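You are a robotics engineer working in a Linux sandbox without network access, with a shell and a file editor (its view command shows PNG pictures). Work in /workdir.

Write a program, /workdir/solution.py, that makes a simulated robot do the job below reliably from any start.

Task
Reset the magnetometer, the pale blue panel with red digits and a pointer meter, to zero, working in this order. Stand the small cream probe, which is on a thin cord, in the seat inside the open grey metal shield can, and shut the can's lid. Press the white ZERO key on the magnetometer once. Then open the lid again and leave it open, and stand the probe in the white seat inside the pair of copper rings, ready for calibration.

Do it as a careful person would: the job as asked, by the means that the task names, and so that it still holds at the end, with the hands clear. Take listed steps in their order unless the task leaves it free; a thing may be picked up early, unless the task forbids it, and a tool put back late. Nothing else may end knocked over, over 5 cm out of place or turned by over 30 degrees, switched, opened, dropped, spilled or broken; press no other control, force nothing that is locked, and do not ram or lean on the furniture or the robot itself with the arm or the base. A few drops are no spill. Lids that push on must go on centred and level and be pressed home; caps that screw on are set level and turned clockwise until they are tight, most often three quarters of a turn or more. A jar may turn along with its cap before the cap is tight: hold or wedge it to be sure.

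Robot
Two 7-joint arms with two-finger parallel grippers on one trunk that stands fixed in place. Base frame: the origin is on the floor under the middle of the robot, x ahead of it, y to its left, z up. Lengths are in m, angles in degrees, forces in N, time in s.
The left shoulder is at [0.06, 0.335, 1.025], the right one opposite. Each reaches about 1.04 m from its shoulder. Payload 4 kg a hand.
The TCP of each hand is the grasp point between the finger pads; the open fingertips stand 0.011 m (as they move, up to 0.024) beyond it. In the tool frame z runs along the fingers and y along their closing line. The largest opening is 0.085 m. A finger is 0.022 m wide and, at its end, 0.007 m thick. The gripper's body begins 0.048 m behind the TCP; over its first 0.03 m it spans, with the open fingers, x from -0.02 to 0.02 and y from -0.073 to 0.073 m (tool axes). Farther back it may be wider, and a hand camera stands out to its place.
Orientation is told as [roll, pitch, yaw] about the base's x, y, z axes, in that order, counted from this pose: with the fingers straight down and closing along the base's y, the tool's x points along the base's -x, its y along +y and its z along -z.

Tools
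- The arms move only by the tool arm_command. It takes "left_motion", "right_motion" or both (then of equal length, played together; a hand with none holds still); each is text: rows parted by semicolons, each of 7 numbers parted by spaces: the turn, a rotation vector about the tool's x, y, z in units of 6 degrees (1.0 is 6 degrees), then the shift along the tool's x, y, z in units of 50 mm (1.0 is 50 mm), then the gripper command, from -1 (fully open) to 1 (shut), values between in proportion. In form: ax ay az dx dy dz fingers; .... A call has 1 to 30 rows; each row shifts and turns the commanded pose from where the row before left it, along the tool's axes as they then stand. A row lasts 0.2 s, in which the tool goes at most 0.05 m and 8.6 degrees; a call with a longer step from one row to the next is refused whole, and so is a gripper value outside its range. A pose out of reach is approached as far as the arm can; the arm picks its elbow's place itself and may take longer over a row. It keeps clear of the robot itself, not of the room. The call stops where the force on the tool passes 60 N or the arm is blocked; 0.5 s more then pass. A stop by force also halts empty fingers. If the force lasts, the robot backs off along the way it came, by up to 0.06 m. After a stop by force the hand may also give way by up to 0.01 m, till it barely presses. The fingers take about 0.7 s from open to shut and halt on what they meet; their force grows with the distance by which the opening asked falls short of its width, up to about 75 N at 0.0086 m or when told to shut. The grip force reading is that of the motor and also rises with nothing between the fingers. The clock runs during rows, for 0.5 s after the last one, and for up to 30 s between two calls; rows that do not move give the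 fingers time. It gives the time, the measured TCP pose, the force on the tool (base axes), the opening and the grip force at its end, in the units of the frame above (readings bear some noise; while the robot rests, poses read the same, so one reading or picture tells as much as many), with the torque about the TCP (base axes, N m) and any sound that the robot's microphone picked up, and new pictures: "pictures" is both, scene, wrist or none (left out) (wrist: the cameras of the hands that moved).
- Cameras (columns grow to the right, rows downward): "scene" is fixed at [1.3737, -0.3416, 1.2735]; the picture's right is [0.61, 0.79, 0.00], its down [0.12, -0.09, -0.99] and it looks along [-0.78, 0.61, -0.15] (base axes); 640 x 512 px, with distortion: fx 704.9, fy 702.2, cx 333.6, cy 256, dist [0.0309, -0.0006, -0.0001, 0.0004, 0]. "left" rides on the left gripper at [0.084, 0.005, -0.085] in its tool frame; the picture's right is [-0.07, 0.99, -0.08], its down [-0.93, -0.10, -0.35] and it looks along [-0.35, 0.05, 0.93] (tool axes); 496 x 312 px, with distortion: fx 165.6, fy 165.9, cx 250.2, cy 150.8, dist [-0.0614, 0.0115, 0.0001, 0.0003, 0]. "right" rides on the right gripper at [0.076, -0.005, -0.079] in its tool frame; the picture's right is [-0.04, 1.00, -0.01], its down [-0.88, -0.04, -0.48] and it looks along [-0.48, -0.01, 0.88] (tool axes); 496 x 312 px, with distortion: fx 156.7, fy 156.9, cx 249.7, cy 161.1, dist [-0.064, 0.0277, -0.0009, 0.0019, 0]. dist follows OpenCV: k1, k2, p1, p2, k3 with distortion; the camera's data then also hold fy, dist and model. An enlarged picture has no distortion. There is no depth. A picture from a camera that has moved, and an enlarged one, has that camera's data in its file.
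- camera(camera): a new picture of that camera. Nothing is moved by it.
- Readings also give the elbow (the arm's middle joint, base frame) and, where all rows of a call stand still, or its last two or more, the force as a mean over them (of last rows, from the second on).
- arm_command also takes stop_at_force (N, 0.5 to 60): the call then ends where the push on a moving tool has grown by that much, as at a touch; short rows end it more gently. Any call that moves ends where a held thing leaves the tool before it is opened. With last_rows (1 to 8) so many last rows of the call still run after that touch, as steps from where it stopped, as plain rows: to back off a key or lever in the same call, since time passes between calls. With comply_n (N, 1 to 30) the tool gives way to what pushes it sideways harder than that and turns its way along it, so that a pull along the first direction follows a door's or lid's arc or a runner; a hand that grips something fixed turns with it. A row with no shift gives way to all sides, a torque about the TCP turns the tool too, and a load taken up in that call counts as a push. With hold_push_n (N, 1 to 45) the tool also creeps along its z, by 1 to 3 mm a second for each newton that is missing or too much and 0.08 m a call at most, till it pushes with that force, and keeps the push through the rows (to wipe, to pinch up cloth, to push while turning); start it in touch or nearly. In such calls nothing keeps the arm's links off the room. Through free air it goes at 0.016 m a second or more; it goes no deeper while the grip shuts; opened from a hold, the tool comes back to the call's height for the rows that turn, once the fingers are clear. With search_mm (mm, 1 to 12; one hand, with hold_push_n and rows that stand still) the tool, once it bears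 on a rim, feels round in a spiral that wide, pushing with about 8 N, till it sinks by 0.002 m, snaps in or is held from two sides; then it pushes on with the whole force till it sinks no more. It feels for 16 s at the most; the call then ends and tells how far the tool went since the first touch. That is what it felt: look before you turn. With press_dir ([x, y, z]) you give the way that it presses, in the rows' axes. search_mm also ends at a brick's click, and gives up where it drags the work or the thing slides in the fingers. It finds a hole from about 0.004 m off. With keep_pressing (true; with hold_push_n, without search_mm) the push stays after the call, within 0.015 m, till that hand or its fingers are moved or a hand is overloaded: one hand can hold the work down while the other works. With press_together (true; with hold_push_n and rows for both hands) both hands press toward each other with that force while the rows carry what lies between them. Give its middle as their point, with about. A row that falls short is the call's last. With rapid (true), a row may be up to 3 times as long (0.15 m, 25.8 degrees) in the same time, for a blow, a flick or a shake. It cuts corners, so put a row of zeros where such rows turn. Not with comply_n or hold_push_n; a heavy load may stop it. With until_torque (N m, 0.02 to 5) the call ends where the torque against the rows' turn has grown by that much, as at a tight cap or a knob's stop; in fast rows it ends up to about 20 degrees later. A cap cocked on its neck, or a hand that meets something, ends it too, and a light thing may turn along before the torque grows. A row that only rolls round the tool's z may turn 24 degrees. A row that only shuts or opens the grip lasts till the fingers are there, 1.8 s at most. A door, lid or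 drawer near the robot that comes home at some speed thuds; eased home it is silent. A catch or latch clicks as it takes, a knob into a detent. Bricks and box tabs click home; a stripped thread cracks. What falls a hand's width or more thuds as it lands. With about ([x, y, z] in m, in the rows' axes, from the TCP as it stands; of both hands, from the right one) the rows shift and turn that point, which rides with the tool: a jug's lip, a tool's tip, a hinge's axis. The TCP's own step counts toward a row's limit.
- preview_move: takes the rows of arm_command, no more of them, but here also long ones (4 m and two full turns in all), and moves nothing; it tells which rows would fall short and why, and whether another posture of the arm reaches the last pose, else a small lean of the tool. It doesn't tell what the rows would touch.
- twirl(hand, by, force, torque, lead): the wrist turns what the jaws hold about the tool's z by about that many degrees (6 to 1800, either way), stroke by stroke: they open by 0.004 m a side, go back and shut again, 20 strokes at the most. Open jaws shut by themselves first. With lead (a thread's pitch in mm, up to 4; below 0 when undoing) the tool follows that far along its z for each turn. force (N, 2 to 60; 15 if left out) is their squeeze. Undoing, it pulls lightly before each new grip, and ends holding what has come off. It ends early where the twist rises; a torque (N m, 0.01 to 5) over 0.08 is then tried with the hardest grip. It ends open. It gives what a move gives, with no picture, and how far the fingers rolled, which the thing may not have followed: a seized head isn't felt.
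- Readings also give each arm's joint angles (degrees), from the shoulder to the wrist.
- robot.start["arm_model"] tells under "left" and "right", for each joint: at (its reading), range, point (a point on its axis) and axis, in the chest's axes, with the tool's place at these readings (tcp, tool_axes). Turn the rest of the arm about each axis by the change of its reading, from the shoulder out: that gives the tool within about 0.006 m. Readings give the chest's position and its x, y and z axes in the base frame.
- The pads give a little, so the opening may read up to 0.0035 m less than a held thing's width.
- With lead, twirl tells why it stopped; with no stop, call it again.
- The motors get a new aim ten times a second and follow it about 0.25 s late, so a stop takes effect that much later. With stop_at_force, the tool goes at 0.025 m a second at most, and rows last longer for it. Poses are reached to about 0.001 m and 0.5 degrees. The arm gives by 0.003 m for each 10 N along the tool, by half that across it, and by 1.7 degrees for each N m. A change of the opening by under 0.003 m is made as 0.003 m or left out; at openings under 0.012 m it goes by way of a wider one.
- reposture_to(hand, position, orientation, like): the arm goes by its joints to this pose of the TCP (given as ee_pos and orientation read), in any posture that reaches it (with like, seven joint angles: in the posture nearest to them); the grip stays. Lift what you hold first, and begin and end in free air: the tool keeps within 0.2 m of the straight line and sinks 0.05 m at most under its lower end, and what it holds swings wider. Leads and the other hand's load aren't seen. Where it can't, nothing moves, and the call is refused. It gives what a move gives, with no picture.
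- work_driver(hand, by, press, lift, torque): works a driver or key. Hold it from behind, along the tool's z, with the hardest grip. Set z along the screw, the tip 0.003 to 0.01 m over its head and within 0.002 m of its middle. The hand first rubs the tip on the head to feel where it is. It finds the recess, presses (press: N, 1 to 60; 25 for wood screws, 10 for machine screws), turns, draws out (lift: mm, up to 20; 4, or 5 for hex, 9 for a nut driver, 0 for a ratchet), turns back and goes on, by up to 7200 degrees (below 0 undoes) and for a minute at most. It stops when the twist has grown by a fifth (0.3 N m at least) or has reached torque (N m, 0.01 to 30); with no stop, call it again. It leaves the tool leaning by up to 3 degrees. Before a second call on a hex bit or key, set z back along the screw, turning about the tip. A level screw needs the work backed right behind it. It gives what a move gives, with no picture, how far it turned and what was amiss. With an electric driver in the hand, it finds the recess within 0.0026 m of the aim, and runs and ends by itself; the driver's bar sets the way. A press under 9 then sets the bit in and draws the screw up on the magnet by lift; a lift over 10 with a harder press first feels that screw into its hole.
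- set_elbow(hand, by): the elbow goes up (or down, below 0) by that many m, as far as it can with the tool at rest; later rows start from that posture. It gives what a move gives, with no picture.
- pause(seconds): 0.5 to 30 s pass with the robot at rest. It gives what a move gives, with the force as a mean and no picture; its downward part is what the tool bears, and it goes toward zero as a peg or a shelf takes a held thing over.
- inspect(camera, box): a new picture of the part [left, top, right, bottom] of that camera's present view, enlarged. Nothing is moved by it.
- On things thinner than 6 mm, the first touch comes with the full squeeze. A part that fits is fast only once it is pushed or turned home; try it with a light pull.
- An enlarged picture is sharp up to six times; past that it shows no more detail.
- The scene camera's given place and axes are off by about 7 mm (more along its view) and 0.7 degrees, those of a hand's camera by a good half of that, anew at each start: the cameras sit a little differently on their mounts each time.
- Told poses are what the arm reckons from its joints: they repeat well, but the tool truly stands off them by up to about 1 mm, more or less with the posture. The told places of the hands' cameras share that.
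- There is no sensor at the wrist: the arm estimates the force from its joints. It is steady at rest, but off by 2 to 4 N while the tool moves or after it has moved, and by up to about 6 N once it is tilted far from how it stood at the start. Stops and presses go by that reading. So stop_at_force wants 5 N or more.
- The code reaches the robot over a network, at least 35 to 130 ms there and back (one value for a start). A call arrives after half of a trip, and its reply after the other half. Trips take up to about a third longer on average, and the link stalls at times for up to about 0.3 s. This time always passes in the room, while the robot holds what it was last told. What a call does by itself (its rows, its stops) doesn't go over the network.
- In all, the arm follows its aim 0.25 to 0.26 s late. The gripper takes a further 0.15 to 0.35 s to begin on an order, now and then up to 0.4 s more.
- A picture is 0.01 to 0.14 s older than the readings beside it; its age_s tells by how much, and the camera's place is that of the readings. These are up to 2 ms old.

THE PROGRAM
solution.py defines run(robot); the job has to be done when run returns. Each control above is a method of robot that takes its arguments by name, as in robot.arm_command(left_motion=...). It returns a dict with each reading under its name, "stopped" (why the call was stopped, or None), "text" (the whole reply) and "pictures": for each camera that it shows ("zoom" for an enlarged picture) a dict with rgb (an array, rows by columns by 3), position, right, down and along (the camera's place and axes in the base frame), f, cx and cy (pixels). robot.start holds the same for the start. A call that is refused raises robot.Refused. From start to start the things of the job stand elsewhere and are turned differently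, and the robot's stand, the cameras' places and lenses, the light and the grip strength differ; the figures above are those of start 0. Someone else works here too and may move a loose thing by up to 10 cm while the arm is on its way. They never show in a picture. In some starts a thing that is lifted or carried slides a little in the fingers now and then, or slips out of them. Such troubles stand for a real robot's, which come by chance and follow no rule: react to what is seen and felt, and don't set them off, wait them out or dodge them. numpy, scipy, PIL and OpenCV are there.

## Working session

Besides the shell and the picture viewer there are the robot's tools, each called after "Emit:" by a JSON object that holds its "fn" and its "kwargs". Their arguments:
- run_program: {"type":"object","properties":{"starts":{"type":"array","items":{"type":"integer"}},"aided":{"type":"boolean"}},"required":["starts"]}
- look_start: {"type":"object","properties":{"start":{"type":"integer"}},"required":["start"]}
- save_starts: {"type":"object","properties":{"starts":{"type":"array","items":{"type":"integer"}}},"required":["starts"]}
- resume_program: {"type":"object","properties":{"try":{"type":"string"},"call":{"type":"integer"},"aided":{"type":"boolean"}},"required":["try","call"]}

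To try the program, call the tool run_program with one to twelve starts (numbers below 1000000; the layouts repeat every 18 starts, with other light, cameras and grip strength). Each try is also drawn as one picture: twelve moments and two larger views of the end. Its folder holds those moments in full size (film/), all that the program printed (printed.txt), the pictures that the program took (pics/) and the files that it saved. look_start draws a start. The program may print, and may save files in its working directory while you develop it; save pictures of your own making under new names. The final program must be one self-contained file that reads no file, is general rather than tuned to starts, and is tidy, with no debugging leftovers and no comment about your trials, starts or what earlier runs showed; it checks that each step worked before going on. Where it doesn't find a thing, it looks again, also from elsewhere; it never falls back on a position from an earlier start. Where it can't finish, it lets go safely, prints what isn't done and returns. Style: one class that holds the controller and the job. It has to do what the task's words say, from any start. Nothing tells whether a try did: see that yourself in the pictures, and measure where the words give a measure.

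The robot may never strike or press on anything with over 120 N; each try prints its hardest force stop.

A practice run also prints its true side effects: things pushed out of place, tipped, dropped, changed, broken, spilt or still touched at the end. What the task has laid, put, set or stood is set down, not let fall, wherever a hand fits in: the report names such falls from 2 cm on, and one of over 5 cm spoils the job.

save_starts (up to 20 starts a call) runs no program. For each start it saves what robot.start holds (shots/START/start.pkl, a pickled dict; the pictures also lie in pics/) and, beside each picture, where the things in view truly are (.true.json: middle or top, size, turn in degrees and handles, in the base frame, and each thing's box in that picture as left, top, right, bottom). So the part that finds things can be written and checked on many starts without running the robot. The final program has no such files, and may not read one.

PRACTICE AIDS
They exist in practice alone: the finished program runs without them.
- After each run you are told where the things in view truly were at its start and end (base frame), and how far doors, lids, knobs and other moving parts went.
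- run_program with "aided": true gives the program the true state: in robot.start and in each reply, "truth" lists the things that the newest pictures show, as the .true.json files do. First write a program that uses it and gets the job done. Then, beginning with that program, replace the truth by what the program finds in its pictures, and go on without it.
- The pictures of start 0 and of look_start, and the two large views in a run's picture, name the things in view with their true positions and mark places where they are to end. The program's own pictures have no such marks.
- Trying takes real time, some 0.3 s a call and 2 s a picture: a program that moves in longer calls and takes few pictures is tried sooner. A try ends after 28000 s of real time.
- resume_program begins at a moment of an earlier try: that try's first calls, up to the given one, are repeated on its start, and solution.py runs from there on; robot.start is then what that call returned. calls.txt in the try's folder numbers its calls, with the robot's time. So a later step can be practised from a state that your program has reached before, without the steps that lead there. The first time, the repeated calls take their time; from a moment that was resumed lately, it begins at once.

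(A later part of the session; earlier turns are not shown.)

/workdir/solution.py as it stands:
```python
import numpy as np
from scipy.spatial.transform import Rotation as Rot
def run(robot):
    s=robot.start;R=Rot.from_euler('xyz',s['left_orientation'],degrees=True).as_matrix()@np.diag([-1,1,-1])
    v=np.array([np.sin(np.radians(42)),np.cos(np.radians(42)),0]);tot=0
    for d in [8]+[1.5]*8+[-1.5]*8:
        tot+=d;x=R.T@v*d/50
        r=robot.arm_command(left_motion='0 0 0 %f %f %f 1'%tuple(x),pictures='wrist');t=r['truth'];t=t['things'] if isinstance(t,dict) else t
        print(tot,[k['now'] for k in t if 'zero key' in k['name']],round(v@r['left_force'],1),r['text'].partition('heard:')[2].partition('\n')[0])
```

```bash
cd /workdir && ls && wc -l src/* && cat dev/build.sh && cat src/a_geom.py src/b_shapes.py src/c_see.py
```

```text
dev
pics
runs
shots
solution.py
src
start0
  149 src/a_geom.py
   55 src/b_shapes.py
  159 src/c_see.py
  142 src/d_find.py
  100 src/e_arm.py
  561 src/f_job.py
 1166 total
#!/bin/bash
# build.sh [dev files...]
cd /workdir; python3 - "$@" <<'P'
import glob,sys
s='\n\n\n'.join(open(f).read().strip('\n') for f in sorted(glob.glob('src/*.py')))+'\n'
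open('dev/clean.py','w').write(s)
open('solution.py','w').write(s+''.join(open(f'dev/{f}.py').read() for f in sys.argv[1:]))
P
python3 -c "import solution" ; rm -rf __pycache__; wc -l dev/clean.py
"""Zero a magnetometer: probe into the shield can, lid shut, ZERO key, lid open, probe into the rings.

Poses are 4 x 4 matrices in the base frame. Each thing has a frame of its own, with x along the
bench, y toward the panels and z up, and is found by fitting its shape to the pictures.
"""
import functools
import itertools
from collections import namedtuple

import cv2
import numpy as np
from scipy import ndimage
from scipy.sparse import csgraph
from scipy.spatial.transform import Rotation

View = namedtuple("View", "image pose focal centre dist blockers")
Shape = namedtuple("Shape", "blocks edges bevel")
Fit = namedtuple("Fit", "pose support")
Grip = namedtuple("Grip", "quarter tool cost")

UP = np.array([0.0, 0.0, 1.0])
NO_SHIFT = np.zeros((1, 3))


# ---------------------------------------------------------------- poses

def frame(position, rotation):
    pose = np.eye(4)
    pose[:3, :3], pose[:3, 3] = rotation, position
    return pose


def shift(x, y, z):
    return frame((x, y, z), np.eye(3))


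def turn(axis, degrees):
    return frame((0, 0, 0), Rotation.from_euler(axis, degrees, degrees=True).as_matrix())


def inverse(pose):
    return frame(-pose[:3, 3] @ pose[:3, :3], pose[:3, :3].T)


def place(pose, points):
    return np.asarray(points, float) @ pose[:3, :3].T + pose[:3, 3]


def nudge(pose, step):
    """Shift along and turn about the pose's own axes (m, rad)."""
    return pose @ frame(step[:3], Rotation.from_rotvec(step[3:]).as_matrix())


def step_between(start, end):
    change = inverse(start) @ end
    return np.r_[change[:3, 3], Rotation.from_matrix(change[:3, :3]).as_rotvec()]


def line(start, end, stride, sweep=8.0):
    """Evenly spaced poses after start, up to end, at most stride (m) and sweep (degrees) apart."""
    step = step_between(start, end)
    count = int(max(np.linalg.norm(step[:3]) / stride, np.degrees(np.linalg.norm(step[3:])) / sweep)) + 1
    return [nudge(start, step * (index + 1) / count) for index in range(count)]


def unit(vectors):
    return vectors / (np.linalg.norm(vectors, axis=-1, keepdims=True) + 1e-12)


def span(low, high, spacing):
    return np.linspace(low, high, int(round((high - low) / spacing)) + 1)


def grid(*axes):
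    return np.stack(np.meshgrid(*axes, indexing="ij"), axis=-1).astype(float)


def cube(half, spacing):
    return grid(*[span(-half, half, spacing)] * 3).reshape(-1, 3)


# ---------------------------------------------------------------- shapes

def slab(half_x, half_y, bottom, top):
    return (-half_x, -half_y, bottom), (half_x, half_y, top)


def walls(outer, inner, bottom, top):
    return [((-outer, -outer, bottom), (-inner, outer, top)), ((-outer, -outer, bottom), (outer, -inner, top)),
            ((-outer, inner, bottom), (outer, outer, top)), ((inner, -outer, bottom), (outer, outer, top))]


def outline(block, spacing, inset=0.004):
    """Points along a block's edges, each with the outward normals of the two faces that meet there."""
    corners, rows = np.array(block), []
    for along, first, second in ((0, 1, 2), (1, 2, 0), (2, 0, 1)):
        low, high = corners[0, along] + inset, corners[1, along] - inset
        for at, i, j in itertools.product(span(low, high, spacing) if high >= low else (), (0, 1), (0, 1)):
            row = np.zeros((3, 3))
            row[0, [along, first, second]] = at, corners[i, first], corners[j, second]
            row[1, first], row[2, second] = 2 * i - 1, 2 * j - 1
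            rows.append(row)
    return np.array(rows)


def mouth(half, height, spacing):
    """The same for the inner edge of a square opening that faces up."""
    edges = outline(slab(half, half, height, height), spacing)
    edges = edges[edges[:, 1:, 2].sum(axis=1) > 0]
    edges[:, 1:, :2] *= -1
    return edges


def fingertip(width):
    """How far the fingertips stand beyond the TCP at an opening."""
    return np.sqrt(0.0572 ** 2 - (width / 2 - 0.006) ** 2) - 0.0334


def solids(blocks, pose):
    """Blocks at a pose, as rows of: three axes, the middle and the half sizes."""
    blocks = np.array(blocks)
    rows = np.empty((len(blocks), 5, 3))
    rows[:, :3] = pose[:3, :3].T
    rows[:, 3] = place(pose, blocks.mean(axis=1))
    rows[:, 4] = np.abs(blocks[:, 1] - blocks[:, 0]) / 2
    return rows


def within(bodies, points):
    """Each point in each body's own axes."""
    axes = bodies[:, :3]
    return (points @ axes.reshape(-1, 3).T).reshape(len(points), -1, 3) - np.einsum("bij,bj->bi", axes, bodies[:, 3])


def clearance(bodies, points):
    """Least distance from the points to the bodies, below zero inside one."""
    beyond = np.abs(within(bodies, points)) - bodies[:, 4]
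    return (np.linalg.norm(np.maximum(beyond, 0), axis=2) + np.minimum(beyond.max(axis=2), 0)).min()


def in_sight(bodies, eye, points):
    """Which points have no body between them and the eye."""
    start = within(bodies, points)
    way = within(bodies, eye[None]) - start + 1e-12
    half = bodies[:, 4] - 0.0012
    first, second = (-half - start) / way, (half - start) / way
    enter, leave = np.minimum(first, second).max(axis=2), np.maximum(first, second).min(axis=2)
    return ~((enter < leave) & (leave > 0) & (leave < 1)).any(axis=1)



def make_shape(blocks, outlined, mouths=(), bevel=0.0008, spacing=0.005):
    edges = [outline(block, spacing) for block in outlined] + [mouth(*opening, spacing) for opening in mouths]
    return Shape(blocks, np.concatenate(edges), bevel)


def pads_shape(width):
    """The edges of the finger pads that face the hand's camera, without their rounded corners."""
    tip, inner = fingertip(width) + 0.0014, width / 2 + 0.0005
    blocks = [((-0.0126, low, tip - 0.0404), (0.0126, low + 0.0054, tip)) for low in (inner, -inner - 0.0054)]
    edges = np.concatenate([outline(block, 0.0015, 0.001) for block in blocks])
    x, y, z = edges[:, 0].T
    facing = (x > 0.0125) | (np.isclose(np.abs(y), inner) & (z > tip - 0.039))
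    return Shape(blocks, edges[facing & ((z < tip - 0.006) | (np.abs(x) < 0.006))], 0.0008)


def ring_points(radius, count):
    angles = np.radians(np.linspace(-60, 240, count))
    return np.array([(x, radius * np.cos(angle), 0.044 + radius * np.sin(angle))
                     for x in (-RING_GAP / 2, RING_GAP / 2) for angle in angles])


# The can and the coil count from the floor of their seat, the lid from its hinge, the probe from
# its foot (the cord leaves along x) and the magnetometer from the face of the ZERO key.
SEAT_DEPTH, RING_GAP = 0.03, 0.148
SEAT = walls(0.0215, 0.0165, 0, SEAT_DEPTH)
SEAT_OUTSIDE, SEAT_MOUTH = slab(0.0215, 0.0215, 0, SEAT_DEPTH), (0.0165, SEAT_DEPTH)
CAN_OVER_BENCH, COIL_OVER_BENCH, HOLDER_OVER_BENCH = 0.05, 0.075, 0.008
CAN = make_shape([slab(0.05, 0.05, -CAN_OVER_BENCH, 0), *walls(0.05, 0.045, 0, 0.06), *SEAT],
                 [slab(0.0498, 0.0498, -CAN_OVER_BENCH, 0.06), SEAT_OUTSIDE], [(0.045, 0.06), SEAT_MOUTH])
PEDESTAL = slab(0.0245, 0.0245, -0.053, 0)
COIL = make_shape([slab(0.1, 0.1, -COIL_OVER_BENCH, -0.053), PEDESTAL, *SEAT,
                   *((point - 0.008, point + 0.008) for point in ring_points(0.095, 30))],
                  [PEDESTAL, SEAT_OUTSIDE], [SEAT_MOUTH], spacing=0.003)
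HOLDER = [slab(0.025, 0.025, -HOLDER_OVER_BENCH, 0), *SEAT]
HINGE = shift(0, 0.052, 0.062)
TAB = ((-0.03, -0.117, 0.0435), (0.03, -0.102, 0.0485))
LID_BOX = np.add([slab(0.0498, 0.0498, 0.001, 0.048), slab(0.05, 0.05, 0.044, 0.048),
                  *walls(0.05, 0.045, 0.001, 0.048)[:3]], (0, -0.052, 0))
LID = make_shape([*LID_BOX[1:], TAB], [LID_BOX[0], TAB])
PROBE_WIDTH, PROBE_LENGTH, CORD_HEIGHT = 0.028, 0.09, 0.078
PROBE_BODY = slab(PROBE_WIDTH / 2, PROBE_WIDTH / 2, 0, PROBE_LENGTH)
PROBE = make_shape([PROBE_BODY], [PROBE_BODY], bevel=0.003, spacing=0.003)
KEY_CAPS = [((x - 0.018, 0, -0.011), (x + 0.018, 0.005, 0.011)) for x in (0, 0.06)]
KEYS = make_shape(KEY_CAPS, KEY_CAPS, spacing=0.002)
BLUE_KEY, DISPLAY = (0.06, 0, 0), (-0.055, 0.005, 0.08)
CORD_ROOT = ((0.012, -0.0023, CORD_HEIGHT - 0.0023), (0.03, 0.0023, CORD_HEIGHT + 0.0023))
CORD = make_shape([PROBE_BODY], [CORD_ROOT], bevel=0.0023, spacing=0.001)
# The wall of panels, then the rows of knobs and the cord's socket that stand out of it.
RACK = [((-1.5, 0.006, -0.2), (1.5, 0.4, 0.4)), ((-1.5, -0.018, -0.03), (-0.068, 0.006, 0.04)),
        ((-1.5, -0.018, 0.18), (0.1, 0.006, 0.26)), ((0.18, -0.015, -0.035), (0.21, 0.006, -0.005))]
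BLOCKS = {"can": CAN.blocks, "lid": LID.blocks, "coil": COIL.blocks, "holder": HOLDER, "probe": PROBE.blocks,
          "magnetometer": RACK}
WORK_WIDTH = 0.42  # The hands stay high farther than this to either side of the magnetometer.

# ---------------------------------------------------------------- pictures

# How far a guess may be off along (m) and about (rad) its own axes.
UPRIGHT = (0.02, 0.02, 0.02, 0, 0, 0.05)
LOOSE = (0.01, 0.01, 0.01, 0.05, 0.05, 0.05)
BETWEEN_PADS = (0.002, 0.01, 0.01, 0.05, 0, 0)
WELL_SEEN = 0.5  # the share of a shape's edges that a fit has to find


def make_view(picture, correction, blockers):
    axes = Rotation.from_matrix(np.column_stack([picture["right"], picture["down"], picture["along"]]))
    return View(np.asarray(picture["rgb"], np.float32), frame(picture["position"], axes.as_matrix()) @ correction,
                np.array([picture["f"], picture.get("fy", picture["f"])]),
                np.array([picture["cx"], picture["cy"]]) - 0.5, picture.get("dist", (0, 0))[:2], blockers)


def project(view, points):
    """Pixels of points; those far out of the camera's field land far off the picture."""
    local = place(inverse(view.pose), points)
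    flat = local[..., :2] / np.maximum(local[..., 2:], 1e-3)
    radius = np.minimum((flat ** 2).sum(axis=-1, keepdims=True), 4.0)
    pixels = flat * (1 + view.dist[0] * radius + view.dist[1] * radius ** 2) * view.focal + view.centre
    return np.where(radius < 4.0, pixels, -1000.0)


def on_picture(view, pixels, margin=0):
    return ((pixels >= margin) & (pixels <= np.array(view.image.shape[1::-1]) - 1 - margin)).all(axis=-1)


def pixels_per_metre(view, point):
    return view.focal[0] / max(place(inverse(view.pose), point)[2], 0.05)


def sample(image, pixels):
    """Image values at pixels, zero off the picture."""
    flat = pixels.reshape(-1, 2).astype(np.float32)
    padded = np.pad(flat, ((0, -len(flat) % 1024), (0, 0))).reshape(-1, 1024, 2)
    values = cv2.remap(image, padded, None, cv2.INTER_LINEAR)
    return values.reshape(-1, *image.shape[2:])[:len(flat)].reshape(*pixels.shape[:-1], *image.shape[2:])


def blur(image, sigma):
    return cv2.GaussianBlur(image.astype(np.float32), (0, 0), sigma)


def slopes(view, sigma):
    """Gradients of the three log colours, to the right and downward: rows x columns x 3, twice."""
    smooth = blur(np.log(view.image + 25), sigma)
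    return [cv2.Sobel(smooth, cv2.CV_32F, *order, scale=sigma / 3.2) for order in ((1, 0), (0, 1))]


def seen_edges(view, shape, pose):
    """The shape's edge points that a view shows, and the directions across them in the picture."""
    eye = view.pose[:3, 3]
    first, second = shape.edges[:, 1] @ pose[:3, :3].T, shape.edges[:, 2] @ pose[:3, :3].T
    corner, along = place(pose, shape.edges[:, 0]), np.cross(first, second)
    faces = np.stack([((eye - corner) * normal).sum(axis=1) > 0 for normal in (first, second)])
    grazing = unit(np.cross(along, eye - corner))
    grazing *= np.sign((grazing * (first + second)).sum(axis=1, keepdims=True))
    outward = np.where(faces.all(axis=0)[:, None], unit(first + second), grazing)
    points = corner + shape.bevel * (outward - first - second)
    pixels = project(view, points)
    shown = faces.any(axis=0) & on_picture(view, pixels, 6)
    if shape.bevel > 0.002:
        shown &= ~faces.all(axis=0)
    shown &= in_sight(np.concatenate([solids(shape.blocks, pose), view.blockers]), eye, corner)
    across = unit(project(view, points + 0.001 * along) - pixels)[:, ::-1] * (1, -1)
    return points[shown], across[shown]


def edge_maps(view, size):
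    """Where the picture has edges, blurred by size (px), for each of twelve directions across them."""
    right, down = slopes(view, max(0.8, size / 2))
    xx, xy, yy = (right * right).sum(axis=2), (right * down).sum(axis=2), (down * down).sum(axis=2)
    power = xx + yy + 1e-9
    shares = (0.5 + ((xx - yy) / 2 * np.cos(angle) + xy * np.sin(angle)) / power
              for angle in np.arange(12, dtype=np.float32) * np.pi / 6)
    return [blur(np.square(share * share * share) * power / (power + 0.12 ** 2), size / 2) for share in shares]


def edge_scorer(views, shape):
    """A function that tells how well the pictures' edges agree with the shape, for each offset of a pose."""
    sparse = shape._replace(edges=shape.edges[::1 + 2 * (len(shape.edges) // 250)])
    maps = functools.cache(lambda index, size: edge_maps(views[index], size))

    def score(pose, offsets, slack):
        total = np.zeros(len(offsets))
        for index, view in enumerate(views):
            points, across = seen_edges(view, sparse, pose)
            size = 1.5 ** round(np.log(np.clip(slack * pixels_per_metre(view, pose[:3, 3]), 1, 20)) / np.log(1.5))
            sectors = np.round(np.arctan2(across[:, 1], across[:, 0]) / np.pi * 12).astype(int) % 12
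            for sector in np.unique(sectors):
                pixels = project(view, offsets[:, None] + points[sectors == sector])
                total += sample(maps(index, size)[sector], pixels).sum(axis=1) / max(len(points), len(sparse.edges) / 4)
        return total

    return score


def best_pose(score, poses, offsets, slack):
    """The best of all the poses, each shifted by each of the offsets."""
    scores = np.array([score(pose, offsets, slack) for pose in poses])
    which, offset = np.unravel_index(scores.argmax(), scores.shape)
    return shift(*offsets[offset]) @ poses[which]


def match_edges(view, gradients, shape, pose, reach):
    """Pair edge points with the picture's edges: the gaps (m), their slopes by the pose, their strengths."""
    points, across = seen_edges(view, shape, pose)
    if not len(points):
        return np.zeros(0), np.zeros((0, 6)), np.zeros(0)
    pixels = project(view, points)
    rates = np.stack([((project(view, points + 1e-4 * axis) - pixels) * across).sum(axis=1) * 1e4
                      for axis in pose[:3, :3].T], axis=1)
    scale = np.linalg.norm(rates, axis=1, keepdims=True)
    gaps = np.linspace(-reach, reach, 61)
    tried = pixels[:, None] + (scale * gaps)[..., None] * across[:, None]
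    right, down = (sample(gradient, tried) for gradient in gradients)
    contrast = np.linalg.norm(right * across[:, None, :1] + down * across[:, None, 1:], axis=2)
    askew = np.linalg.norm(right * across[:, None, 1:] - down * across[:, None, :1], axis=2)
    crest = (contrast >= ndimage.maximum_filter1d(contrast, 5, axis=1)) & (askew < 0.5 * contrast)
    crest[:, [0, -1]] = False
    strength = crest * contrast ** 2 / (contrast ** 2 + 0.08 ** 2)
    best = (strength * np.sqrt(contrast) * np.exp(-(gaps / reach) ** 2)).argmax(axis=1)
    normals = rates / scale
    return (gaps[best], np.hstack([normals, np.cross(place(inverse(pose), points), normals)]),
            strength[np.arange(len(best)), best])


def refine(views, shape, guess, doubt, reaches=(0.004, 0.004, 0.003, 0.002, 0.002, 0.0015, 0.0015)):
    """Fit a pose to the edges. doubt holds how far the guess may be off along and about its axes."""
    gradients = [slopes(view, 1.2) for view in views]
    stiffness = np.diag((0.0015 / np.maximum(doubt, 1e-7)) ** 2)
    pose = guess
    for reach in reaches:
        matches = [match_edges(view, gradient, shape, pose, reach) for view, gradient in zip(views, gradients)]
        gaps, rates, strength = (np.concatenate(parts) for parts in zip(*matches))
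        step = np.zeros(6)
        for _ in range(4):
            weighted = rates.T * (strength / (1 + ((gaps - rates @ step) / (0.35 * reach)) ** 2))
            step = np.linalg.solve(weighted @ rates + stiffness,
                                   weighted @ gaps - stiffness @ step_between(guess, pose))
        pose = nudge(pose, step)
    return Fit(pose, strength[np.abs(gaps - rates @ step) < 0.001].sum() / max(len(gaps), 20))


def fit_near(views, shape, guess, radius, doubt, variants=()):
    """Search round a rough pose and its variants (steps from it), then refine the best one."""
    edges = edge_scorer(views, shape)

    def score(pose, offsets, slack):
        strayed = np.linalg.norm(offsets, axis=1) / radius + 10 * np.linalg.norm(step_between(guess, pose)[3:])
        return edges(pose, offsets, slack) * (1 - 0.03 * strayed)

    for share in (1, 1 / 3):
        poses = [nudge(guess, share * np.array(variant)) for variant in variants]
        guess = best_pose(score, [guess, *poses], cube(share * radius, share * radius / 6), share * radius / 6)
    return refine(views, shape, guess, doubt)
```

```bash
cd /workdir && cat src/d_find.py src/e_arm.py
```

```text
# ---------------------------------------------------------------- finding things roughly

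def ramp(values, low, high):
    return np.clip((values - low) / (high - low), 0, 1).astype(np.float32)


def hues(view):
    """Log red over green and log green over blue, counted from the picture's prevailing cast."""
    red, green, blue = np.log(blur(view.image, 0.7) + 15).transpose(2, 0, 1)
    lit = green > np.median(green)
    return [hue - np.median(hue[lit]) for hue in (red - green, green - blue)]


def tint_score(views, tints, points, offsets):
    """How much of a colour lies at the points, for each offset; views that agree count the most."""
    shares = (sample(tint, project(view, offsets[..., None, :] + points)).mean(axis=-1)
              for view, tint in zip(views, tints))
    return sum(np.log(np.maximum(share, 0) + 0.2) for share in shares)


def spot_coil(views):
    """Where the pair of copper rings stands, anywhere in front of the robot."""
    copper = [ramp(red, 0.1, 0.22) * ramp(red + yellow, 0.3, 0.55) for red, yellow in map(hues, views)]
    ridges = functools.cache(lambda size: [2 * (blur(tint, size) - blur(tint, 4 * size)) for tint in copper])
    rings, edges = ring_points(0.095, 16), edge_scorer(views, COIL)

    def score(pose, offsets, size):
        return tint_score(views, ridges(size), place(pose, rings), offsets)

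    def settle(pose):
        for stride, size in ((0.012, 4), (0.006, 2), (0.003, 2)):
            turned = [pose @ turn("z", 500 * stride * step) for step in range(-2, 3)]
            pose = best_pose(score, turned, cube(3 * stride, stride), size)
        return pose

    def best(poses):
        return max(map(settle, poses), key=lambda pose: (score(pose, NO_SHIFT, 2) + edges(pose, NO_SHIFT, 0.008))[0])

    cells = grid(span(-0.1, 1.1, 0.035), span(-1.1, 1.1, 0.035), span(0.7, 1.15, 0.035)).reshape(-1, 3)
    rough = best(best_pose(score, [turn("z", yaw)], cells, 6) for yaw in range(-172, 0, 15))
    return best(rough @ shift(x, 0, z) for x in (-RING_GAP, 0, RING_GAP) for z in (-0.04, 0, 0.04))


def spot_can(views, coil):
    """Where the can stands on the same bench as the coil."""
    offsets = grid(span(-0.05, 0.05, 0.007), span(-0.15, 0.15, 0.007), (-0.008, 0, 0.008)).reshape(-1, 3)
    offsets = offsets @ coil[:3, :3].T
    poses = [coil @ shift(side * along, 0, CAN_OVER_BENCH - COIL_OVER_BENCH)
             for side in (-1, 1) for along in span(0.2, 0.6, 0.1)]
    return best_pose(edge_scorer(views, CAN), poses, offsets, 0.006)


def spot_magnetometer(views, can):
    """Where the panel with the red digits and the blue key is, or None."""
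    tints = [hues(view) for view in views]
    digits = [blur(ramp(red, 0.8, 1.2) * ramp(yellow, 0.45, 0.25) * ramp(view.image[..., 0], 70, 130), 3)
              for view, (red, yellow) in zip(views, tints)]
    blue = [blur(ramp(red + yellow, -0.6, -0.9), 3) for red, yellow in tints]
    text = DISPLAY + grid(span(-0.03, 0.03, 0.015), [0], [0]).reshape(-1, 3)

    def score(pose, offsets, weight):
        return (tint_score(views, digits, place(pose, text), offsets)
                + weight * tint_score(views, blue, place(pose, [BLUE_KEY]), offsets))

    offsets = grid(span(-0.6, 0.6, 0.008), span(0.1, 0.45, 0.008), span(0, 0.3, 0.008)).reshape(-1, 3)
    pose = best_pose(score, [can], offsets @ can[:3, :3].T, 1)
    lit = [sample(tint, project(view, place(pose, text))).mean() > 0.1 for view, tint in zip(views, digits)]
    return pose if sum(lit) >= 2 else None


def bench_colour(view, bench):
    pixels = project(view, place(bench, grid(span(-0.4, 0.4, 0.01), span(-0.15, 0.15, 0.01), [0]).reshape(-1, 3)))
    colours = sample(view.image, pixels[on_picture(view, pixels)])
    return np.median(colours[colours[:, 2] >= np.median(colours[:, 2])], axis=0)


def cream(view, ground):
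    """What is lighter and a little warmer than the ground colour."""
    red, green, blue = np.log((blur(view.image, 1) + 15) / (ground + 15)).transpose(2, 0, 1)
    return (ramp((red + green) / 2, -0.2, 0.15) * (0.2 + 0.8 * ramp(red - blue, 0.02, 0.08))
            * ramp(red - blue, 0.4, 0.25))


def spot_probes(views, tints, zone):
    """Points over the work zone that are cream in all views, likeliest first."""
    cells = place(zone, grid(span(-WORK_WIDTH, WORK_WIDTH, 0.008), span(-0.42, -0.01, 0.008),
                             span(0.014, 0.174, 0.008)).reshape(-1, 3))
    blobs = [blur(tint, 2) - blur(tint, 25) for tint in tints]
    score = tint_score(views, blobs, NO_SHIFT, cells)
    for _ in range(3):
        spot = cells[score.argmax()]
        score[np.linalg.norm(cells - spot, axis=1) < 0.06] = -np.inf
        yield spot


def fit_probe(views, tints, bench, spot):
    """The probe's pose round a cream spot, whether it stands, leans or lies."""
    edges = edge_scorer(views, PROBE)
    tints = [blur(tint, 0.004 * pixels_per_metre(view, spot)) for view, tint in zip(views, tints)]
    core, foot = grid([0], [0], span(0.01, 0.08, 0.01)).reshape(-1, 3), shift(0, 0, -PROBE_LENGTH / 2)

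    def colour(pose, offsets, _):
        height = place(pose, PROBE.edges[:, 0])[:, 2].min() + offsets[:, 2] - bench[2, 3]
        return 0.25 * tint_score(views, tints, place(pose, core), offsets) - np.maximum(2 * height, -50 * height - 0.2)

    def score(pose, offsets, slack):
        return colour(pose, offsets, slack) + edges(pose, offsets, slack)

    def settle(pose):
        for stride, angle in ((0.003, 8), (0.0015, 4)):
            turned = [pose @ inverse(foot) @ turn("xyz", angles) @ foot for angles in cube(angle, angle)]
            pose = best_pose(score, turned, cube(2 * stride, stride), stride)
        return refine(views, PROBE, pose, (0.01, 0.01, 0.01, 0.1, 0.1, 0.1))

    rough = []
    for lean, headings in ((0, 1), (22, 8), (45, 12), (68, 16), (90, 24)):
        for heading in np.arange(headings) * 360 / headings:
            pose = frame(spot, bench[:3, :3]) @ turn("zyz", (-heading, lean, heading)) @ foot
            pose = best_pose(colour, [pose], cube(0.04, 0.005), None) @ turn("z", heading)
            rough.append(best_pose(score, [pose @ turn("z", roll) for roll in (0, 22, -22, 45)],
                                   cube(0.012, 0.004), 0.004))
    rough.sort(key=lambda pose: -score(pose, NO_SHIFT, 0.004)[0])
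    return max(map(settle, rough[:8]), key=lambda fit: score(fit.pose, NO_SHIFT, 0.0015)[0])


def face_cord(views, probe):
    """Of the eight poses that fill the same space, the one whose cord leaves where the pictures show it."""
    edges, root = edge_scorer(views, CORD), shift(PROBE_WIDTH / 2, 0, CORD_HEIGHT)
    bends = [root @ turn("yz", angles) @ inverse(root) for angles in itertools.product((-20, 0, 20), repeat=2)]
    poses = [probe @ end @ turn("z", quarter) for quarter in (0, 90, 180, 270)
             for end in (np.eye(4), shift(0, 0, PROBE_LENGTH) @ turn("x", 180))]
    return max(poses, key=lambda pose: max(edges(pose @ bend, cube(0.002, 0.001), 0.001).max() for bend in bends))


def fit_lid(views, can):
    """The lid's fit and how far it is open, in degrees."""
    swung = [can @ HINGE @ turn("x", -angle) for angle in range(0, 122, 2)]
    rough = best_pose(edge_scorer(views, LID), swung, NO_SHIFT, 0.003)
    fit = refine(views, LID, rough, (0.001, 0.001, 0.001, 0.1, 0, 0.003))
    return fit, -np.degrees(step_between(can, fit.pose)[3])


# ---------------------------------------------------------------- arms and hands

SHOULDERS = {"left": np.array([0.06, 0.335, 1.025]), "right": np.array([0.06, -0.335, 1.025])}
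UPPER_ARM, FOREARM, HAND_LENGTH = 0.421, 0.314, 0.309
FINGERS_DOWN = np.diag([-1.0, 1.0, -1.0])
REST_JOINTS = [0, -15, 0, 102, 0, 58, 0]
WIDE_OPEN, AROUND_PROBE, AROUND_TAB, ON_TAB = 0.085, 0.044, 0.078, 0.057
STANDOFF = 0.04
LID_OPEN, TAB_RADIUS = 108, 0.1225
PINCH = shift(-0.003, 0, fingertip(0.06) - 0.005)
FEELERS = 0.0022 * np.array([(0, 0), (0, 0), (0, 1), (0, -1), (1, 0), (-1, 0), (0, 2), (0, -2),
                             (1, 1), (-1, 1), (1, -1), (-1, -1), (0, 3), (0, -3)])


def pointing(tilt):
    """The tool closing along x, tilted from straight down toward y, with its camera on top."""
    return turn("x", tilt) @ turn("z", -90) @ frame((0, 0, 0), FINGERS_DOWN)


def rest_pose(hand, heading=0):
    return shift(*SHOULDERS[hand]) @ turn("z", heading - 90) @ shift(0, 0.38, 0.17) @ pointing(35)


def hand_blocks(width, margin=0.0):
    """The gripper in the tool frame; margin is added round all but the fingers."""
    half, tip = width / 2, fingertip(width)
    finger = np.array([((-0.011, half, tip - 0.04), (0.011, half + 0.007, tip)),
                       ((-0.011, half, tip - 0.04), (0.011, half + 0.014, tip - 0.01)),
                       ((-0.02, half, tip - 0.065), (0.02, 0.043 + 0.35 * width, tip - 0.042)),
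                       ((-0.02, 0, tip - 0.085), (0.02, 0.055 + 0.17 * width, tip - 0.065))])
    bulk = np.array([slab(0.02, 0.061 + 0.12 * width, -0.1, tip - 0.085), slab(0.044, 0.02, -0.36, -0.085),
                     slab(0.02, 0.044, -0.36, -0.085), ((0.04, -0.022, -0.16), (0.098, 0.022, -0.078)),
                     ((-0.057, -0.018, -0.12), (-0.03, 0.018, -0.08))])
    return np.concatenate([finger, np.sort(finger * (1, -1, 1), axis=1), bulk + [[-margin], [margin]]])


@functools.cache
def hand_points(width):
    return np.concatenate([outline(block, 0.01, 0)[:, 0] for block in hand_blocks(width, 0.007)])


def wrist_state(hand, pose):
    """With the elbow up: the wrist's place from the shoulder, and its swivel, bend and roll in degrees."""
    reach = place(pose, (0, 0, -HAND_LENGTH)) - SHOULDERS[hand]
    distance, side = np.linalg.norm(reach), unit(np.cross(UP, reach))
    dip = np.arccos(np.clip((distance ** 2 + FOREARM ** 2 - UPPER_ARM ** 2) / (2 * distance * FOREARM), -1, 1))
    forearm = Rotation.from_rotvec(side * dip).apply(reach / distance)
    x, y, z = forearm @ pose[:3, :3]
    swivel = np.arctan2(pose[:3, 2] @ side, pose[:3, 2] @ np.cross(side, forearm))
    return reach, *np.degrees([swivel, np.arccos(np.clip(z, -1, 1)), np.arctan2(y, x)])


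def strain(hand, pose):
    """How near the arm comes to one of its limits at a pose; from 1 on it is out of reach."""
    reach, swivel, bend, roll = wrist_state(hand, pose)
    return max(abs(np.linalg.norm(reach) - 0.5) / 0.225, 0.12 / np.hypot(*reach[:2]),
               abs(swivel) / 110, abs(bend - 62) / 52, abs(roll) / 165)


def probe_grips():
    """Ways to hold the probe, each with a cost. The best stop just short of the cord, at the head."""
    ways = [(CORD_HEIGHT, tilt) for tilt in (5, 20, 30, 38, 45, 52, 60, 70, 80)]
    ways += [(0.042, tilt) for tilt in (40, 65, 90, 115, 140)] + [(0.018, tilt) for tilt in (115, 140, 165)]
    for (height, tilt), quarter, roll in itertools.product(ways, (0, 90, 180, 270), (0, 180)):
        short = 0.004 if height == CORD_HEIGHT and quarter % 180 == 0 else -0.002
        tool = shift(0, 0, height) @ pointing(tilt) @ shift(0, 0, -fingertip(PROBE_WIDTH) - short) @ turn("z", roll)
        yield Grip(turn("z", quarter), tool, abs(tilt - 42) / 50 + roll / 180)


def tab_grip(hinge, angle, tilts, along=0.0, radius=TAB_RADIUS):
    """The tool's pose when it pinches the lid's tab edge to edge; the tab pivots between the pads."""
    bearing = np.radians(angle + 22)
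    return (hinge @ shift(along, -radius * np.cos(bearing), radius * np.sin(bearing))
            @ pointing(np.interp(angle, (0, LID_OPEN), tilts)) @ inverse(PINCH))


def key_touch(key, heading, tilt):
    """The tool's pose when the leading corner of its shut fingers meets the middle of the key."""
    aim = turn("z", heading) @ pointing(tilt)
    inward = aim[1, :3]
    corner = np.array([0.007, np.clip(0.05 * inward[1], -0.006, 0.006), fingertip(0) - 0.004])
    return key @ aim @ shift(*-corner - 0.004 * inward * (1, 0, 1))


def lying_poses(spot):
    """The probe lying on a spot, at any heading, with its cord to either side or up."""
    return [spot @ turn("z", heading) @ shift(0, PROBE_LENGTH / 2, PROBE_WIDTH / 2) @ turn("x", 90) @ turn("z", roll)
            for heading in range(0, 360, 45) for roll in (0, 90, 180)]


def cheapest(cost, *choices):
    best = min(itertools.product(*choices), key=lambda choice: cost(*choice))
    if cost(*best) == np.inf:
        raise RuntimeError("no hand can get there")
    return best


GRIPS = list(probe_grips())
```

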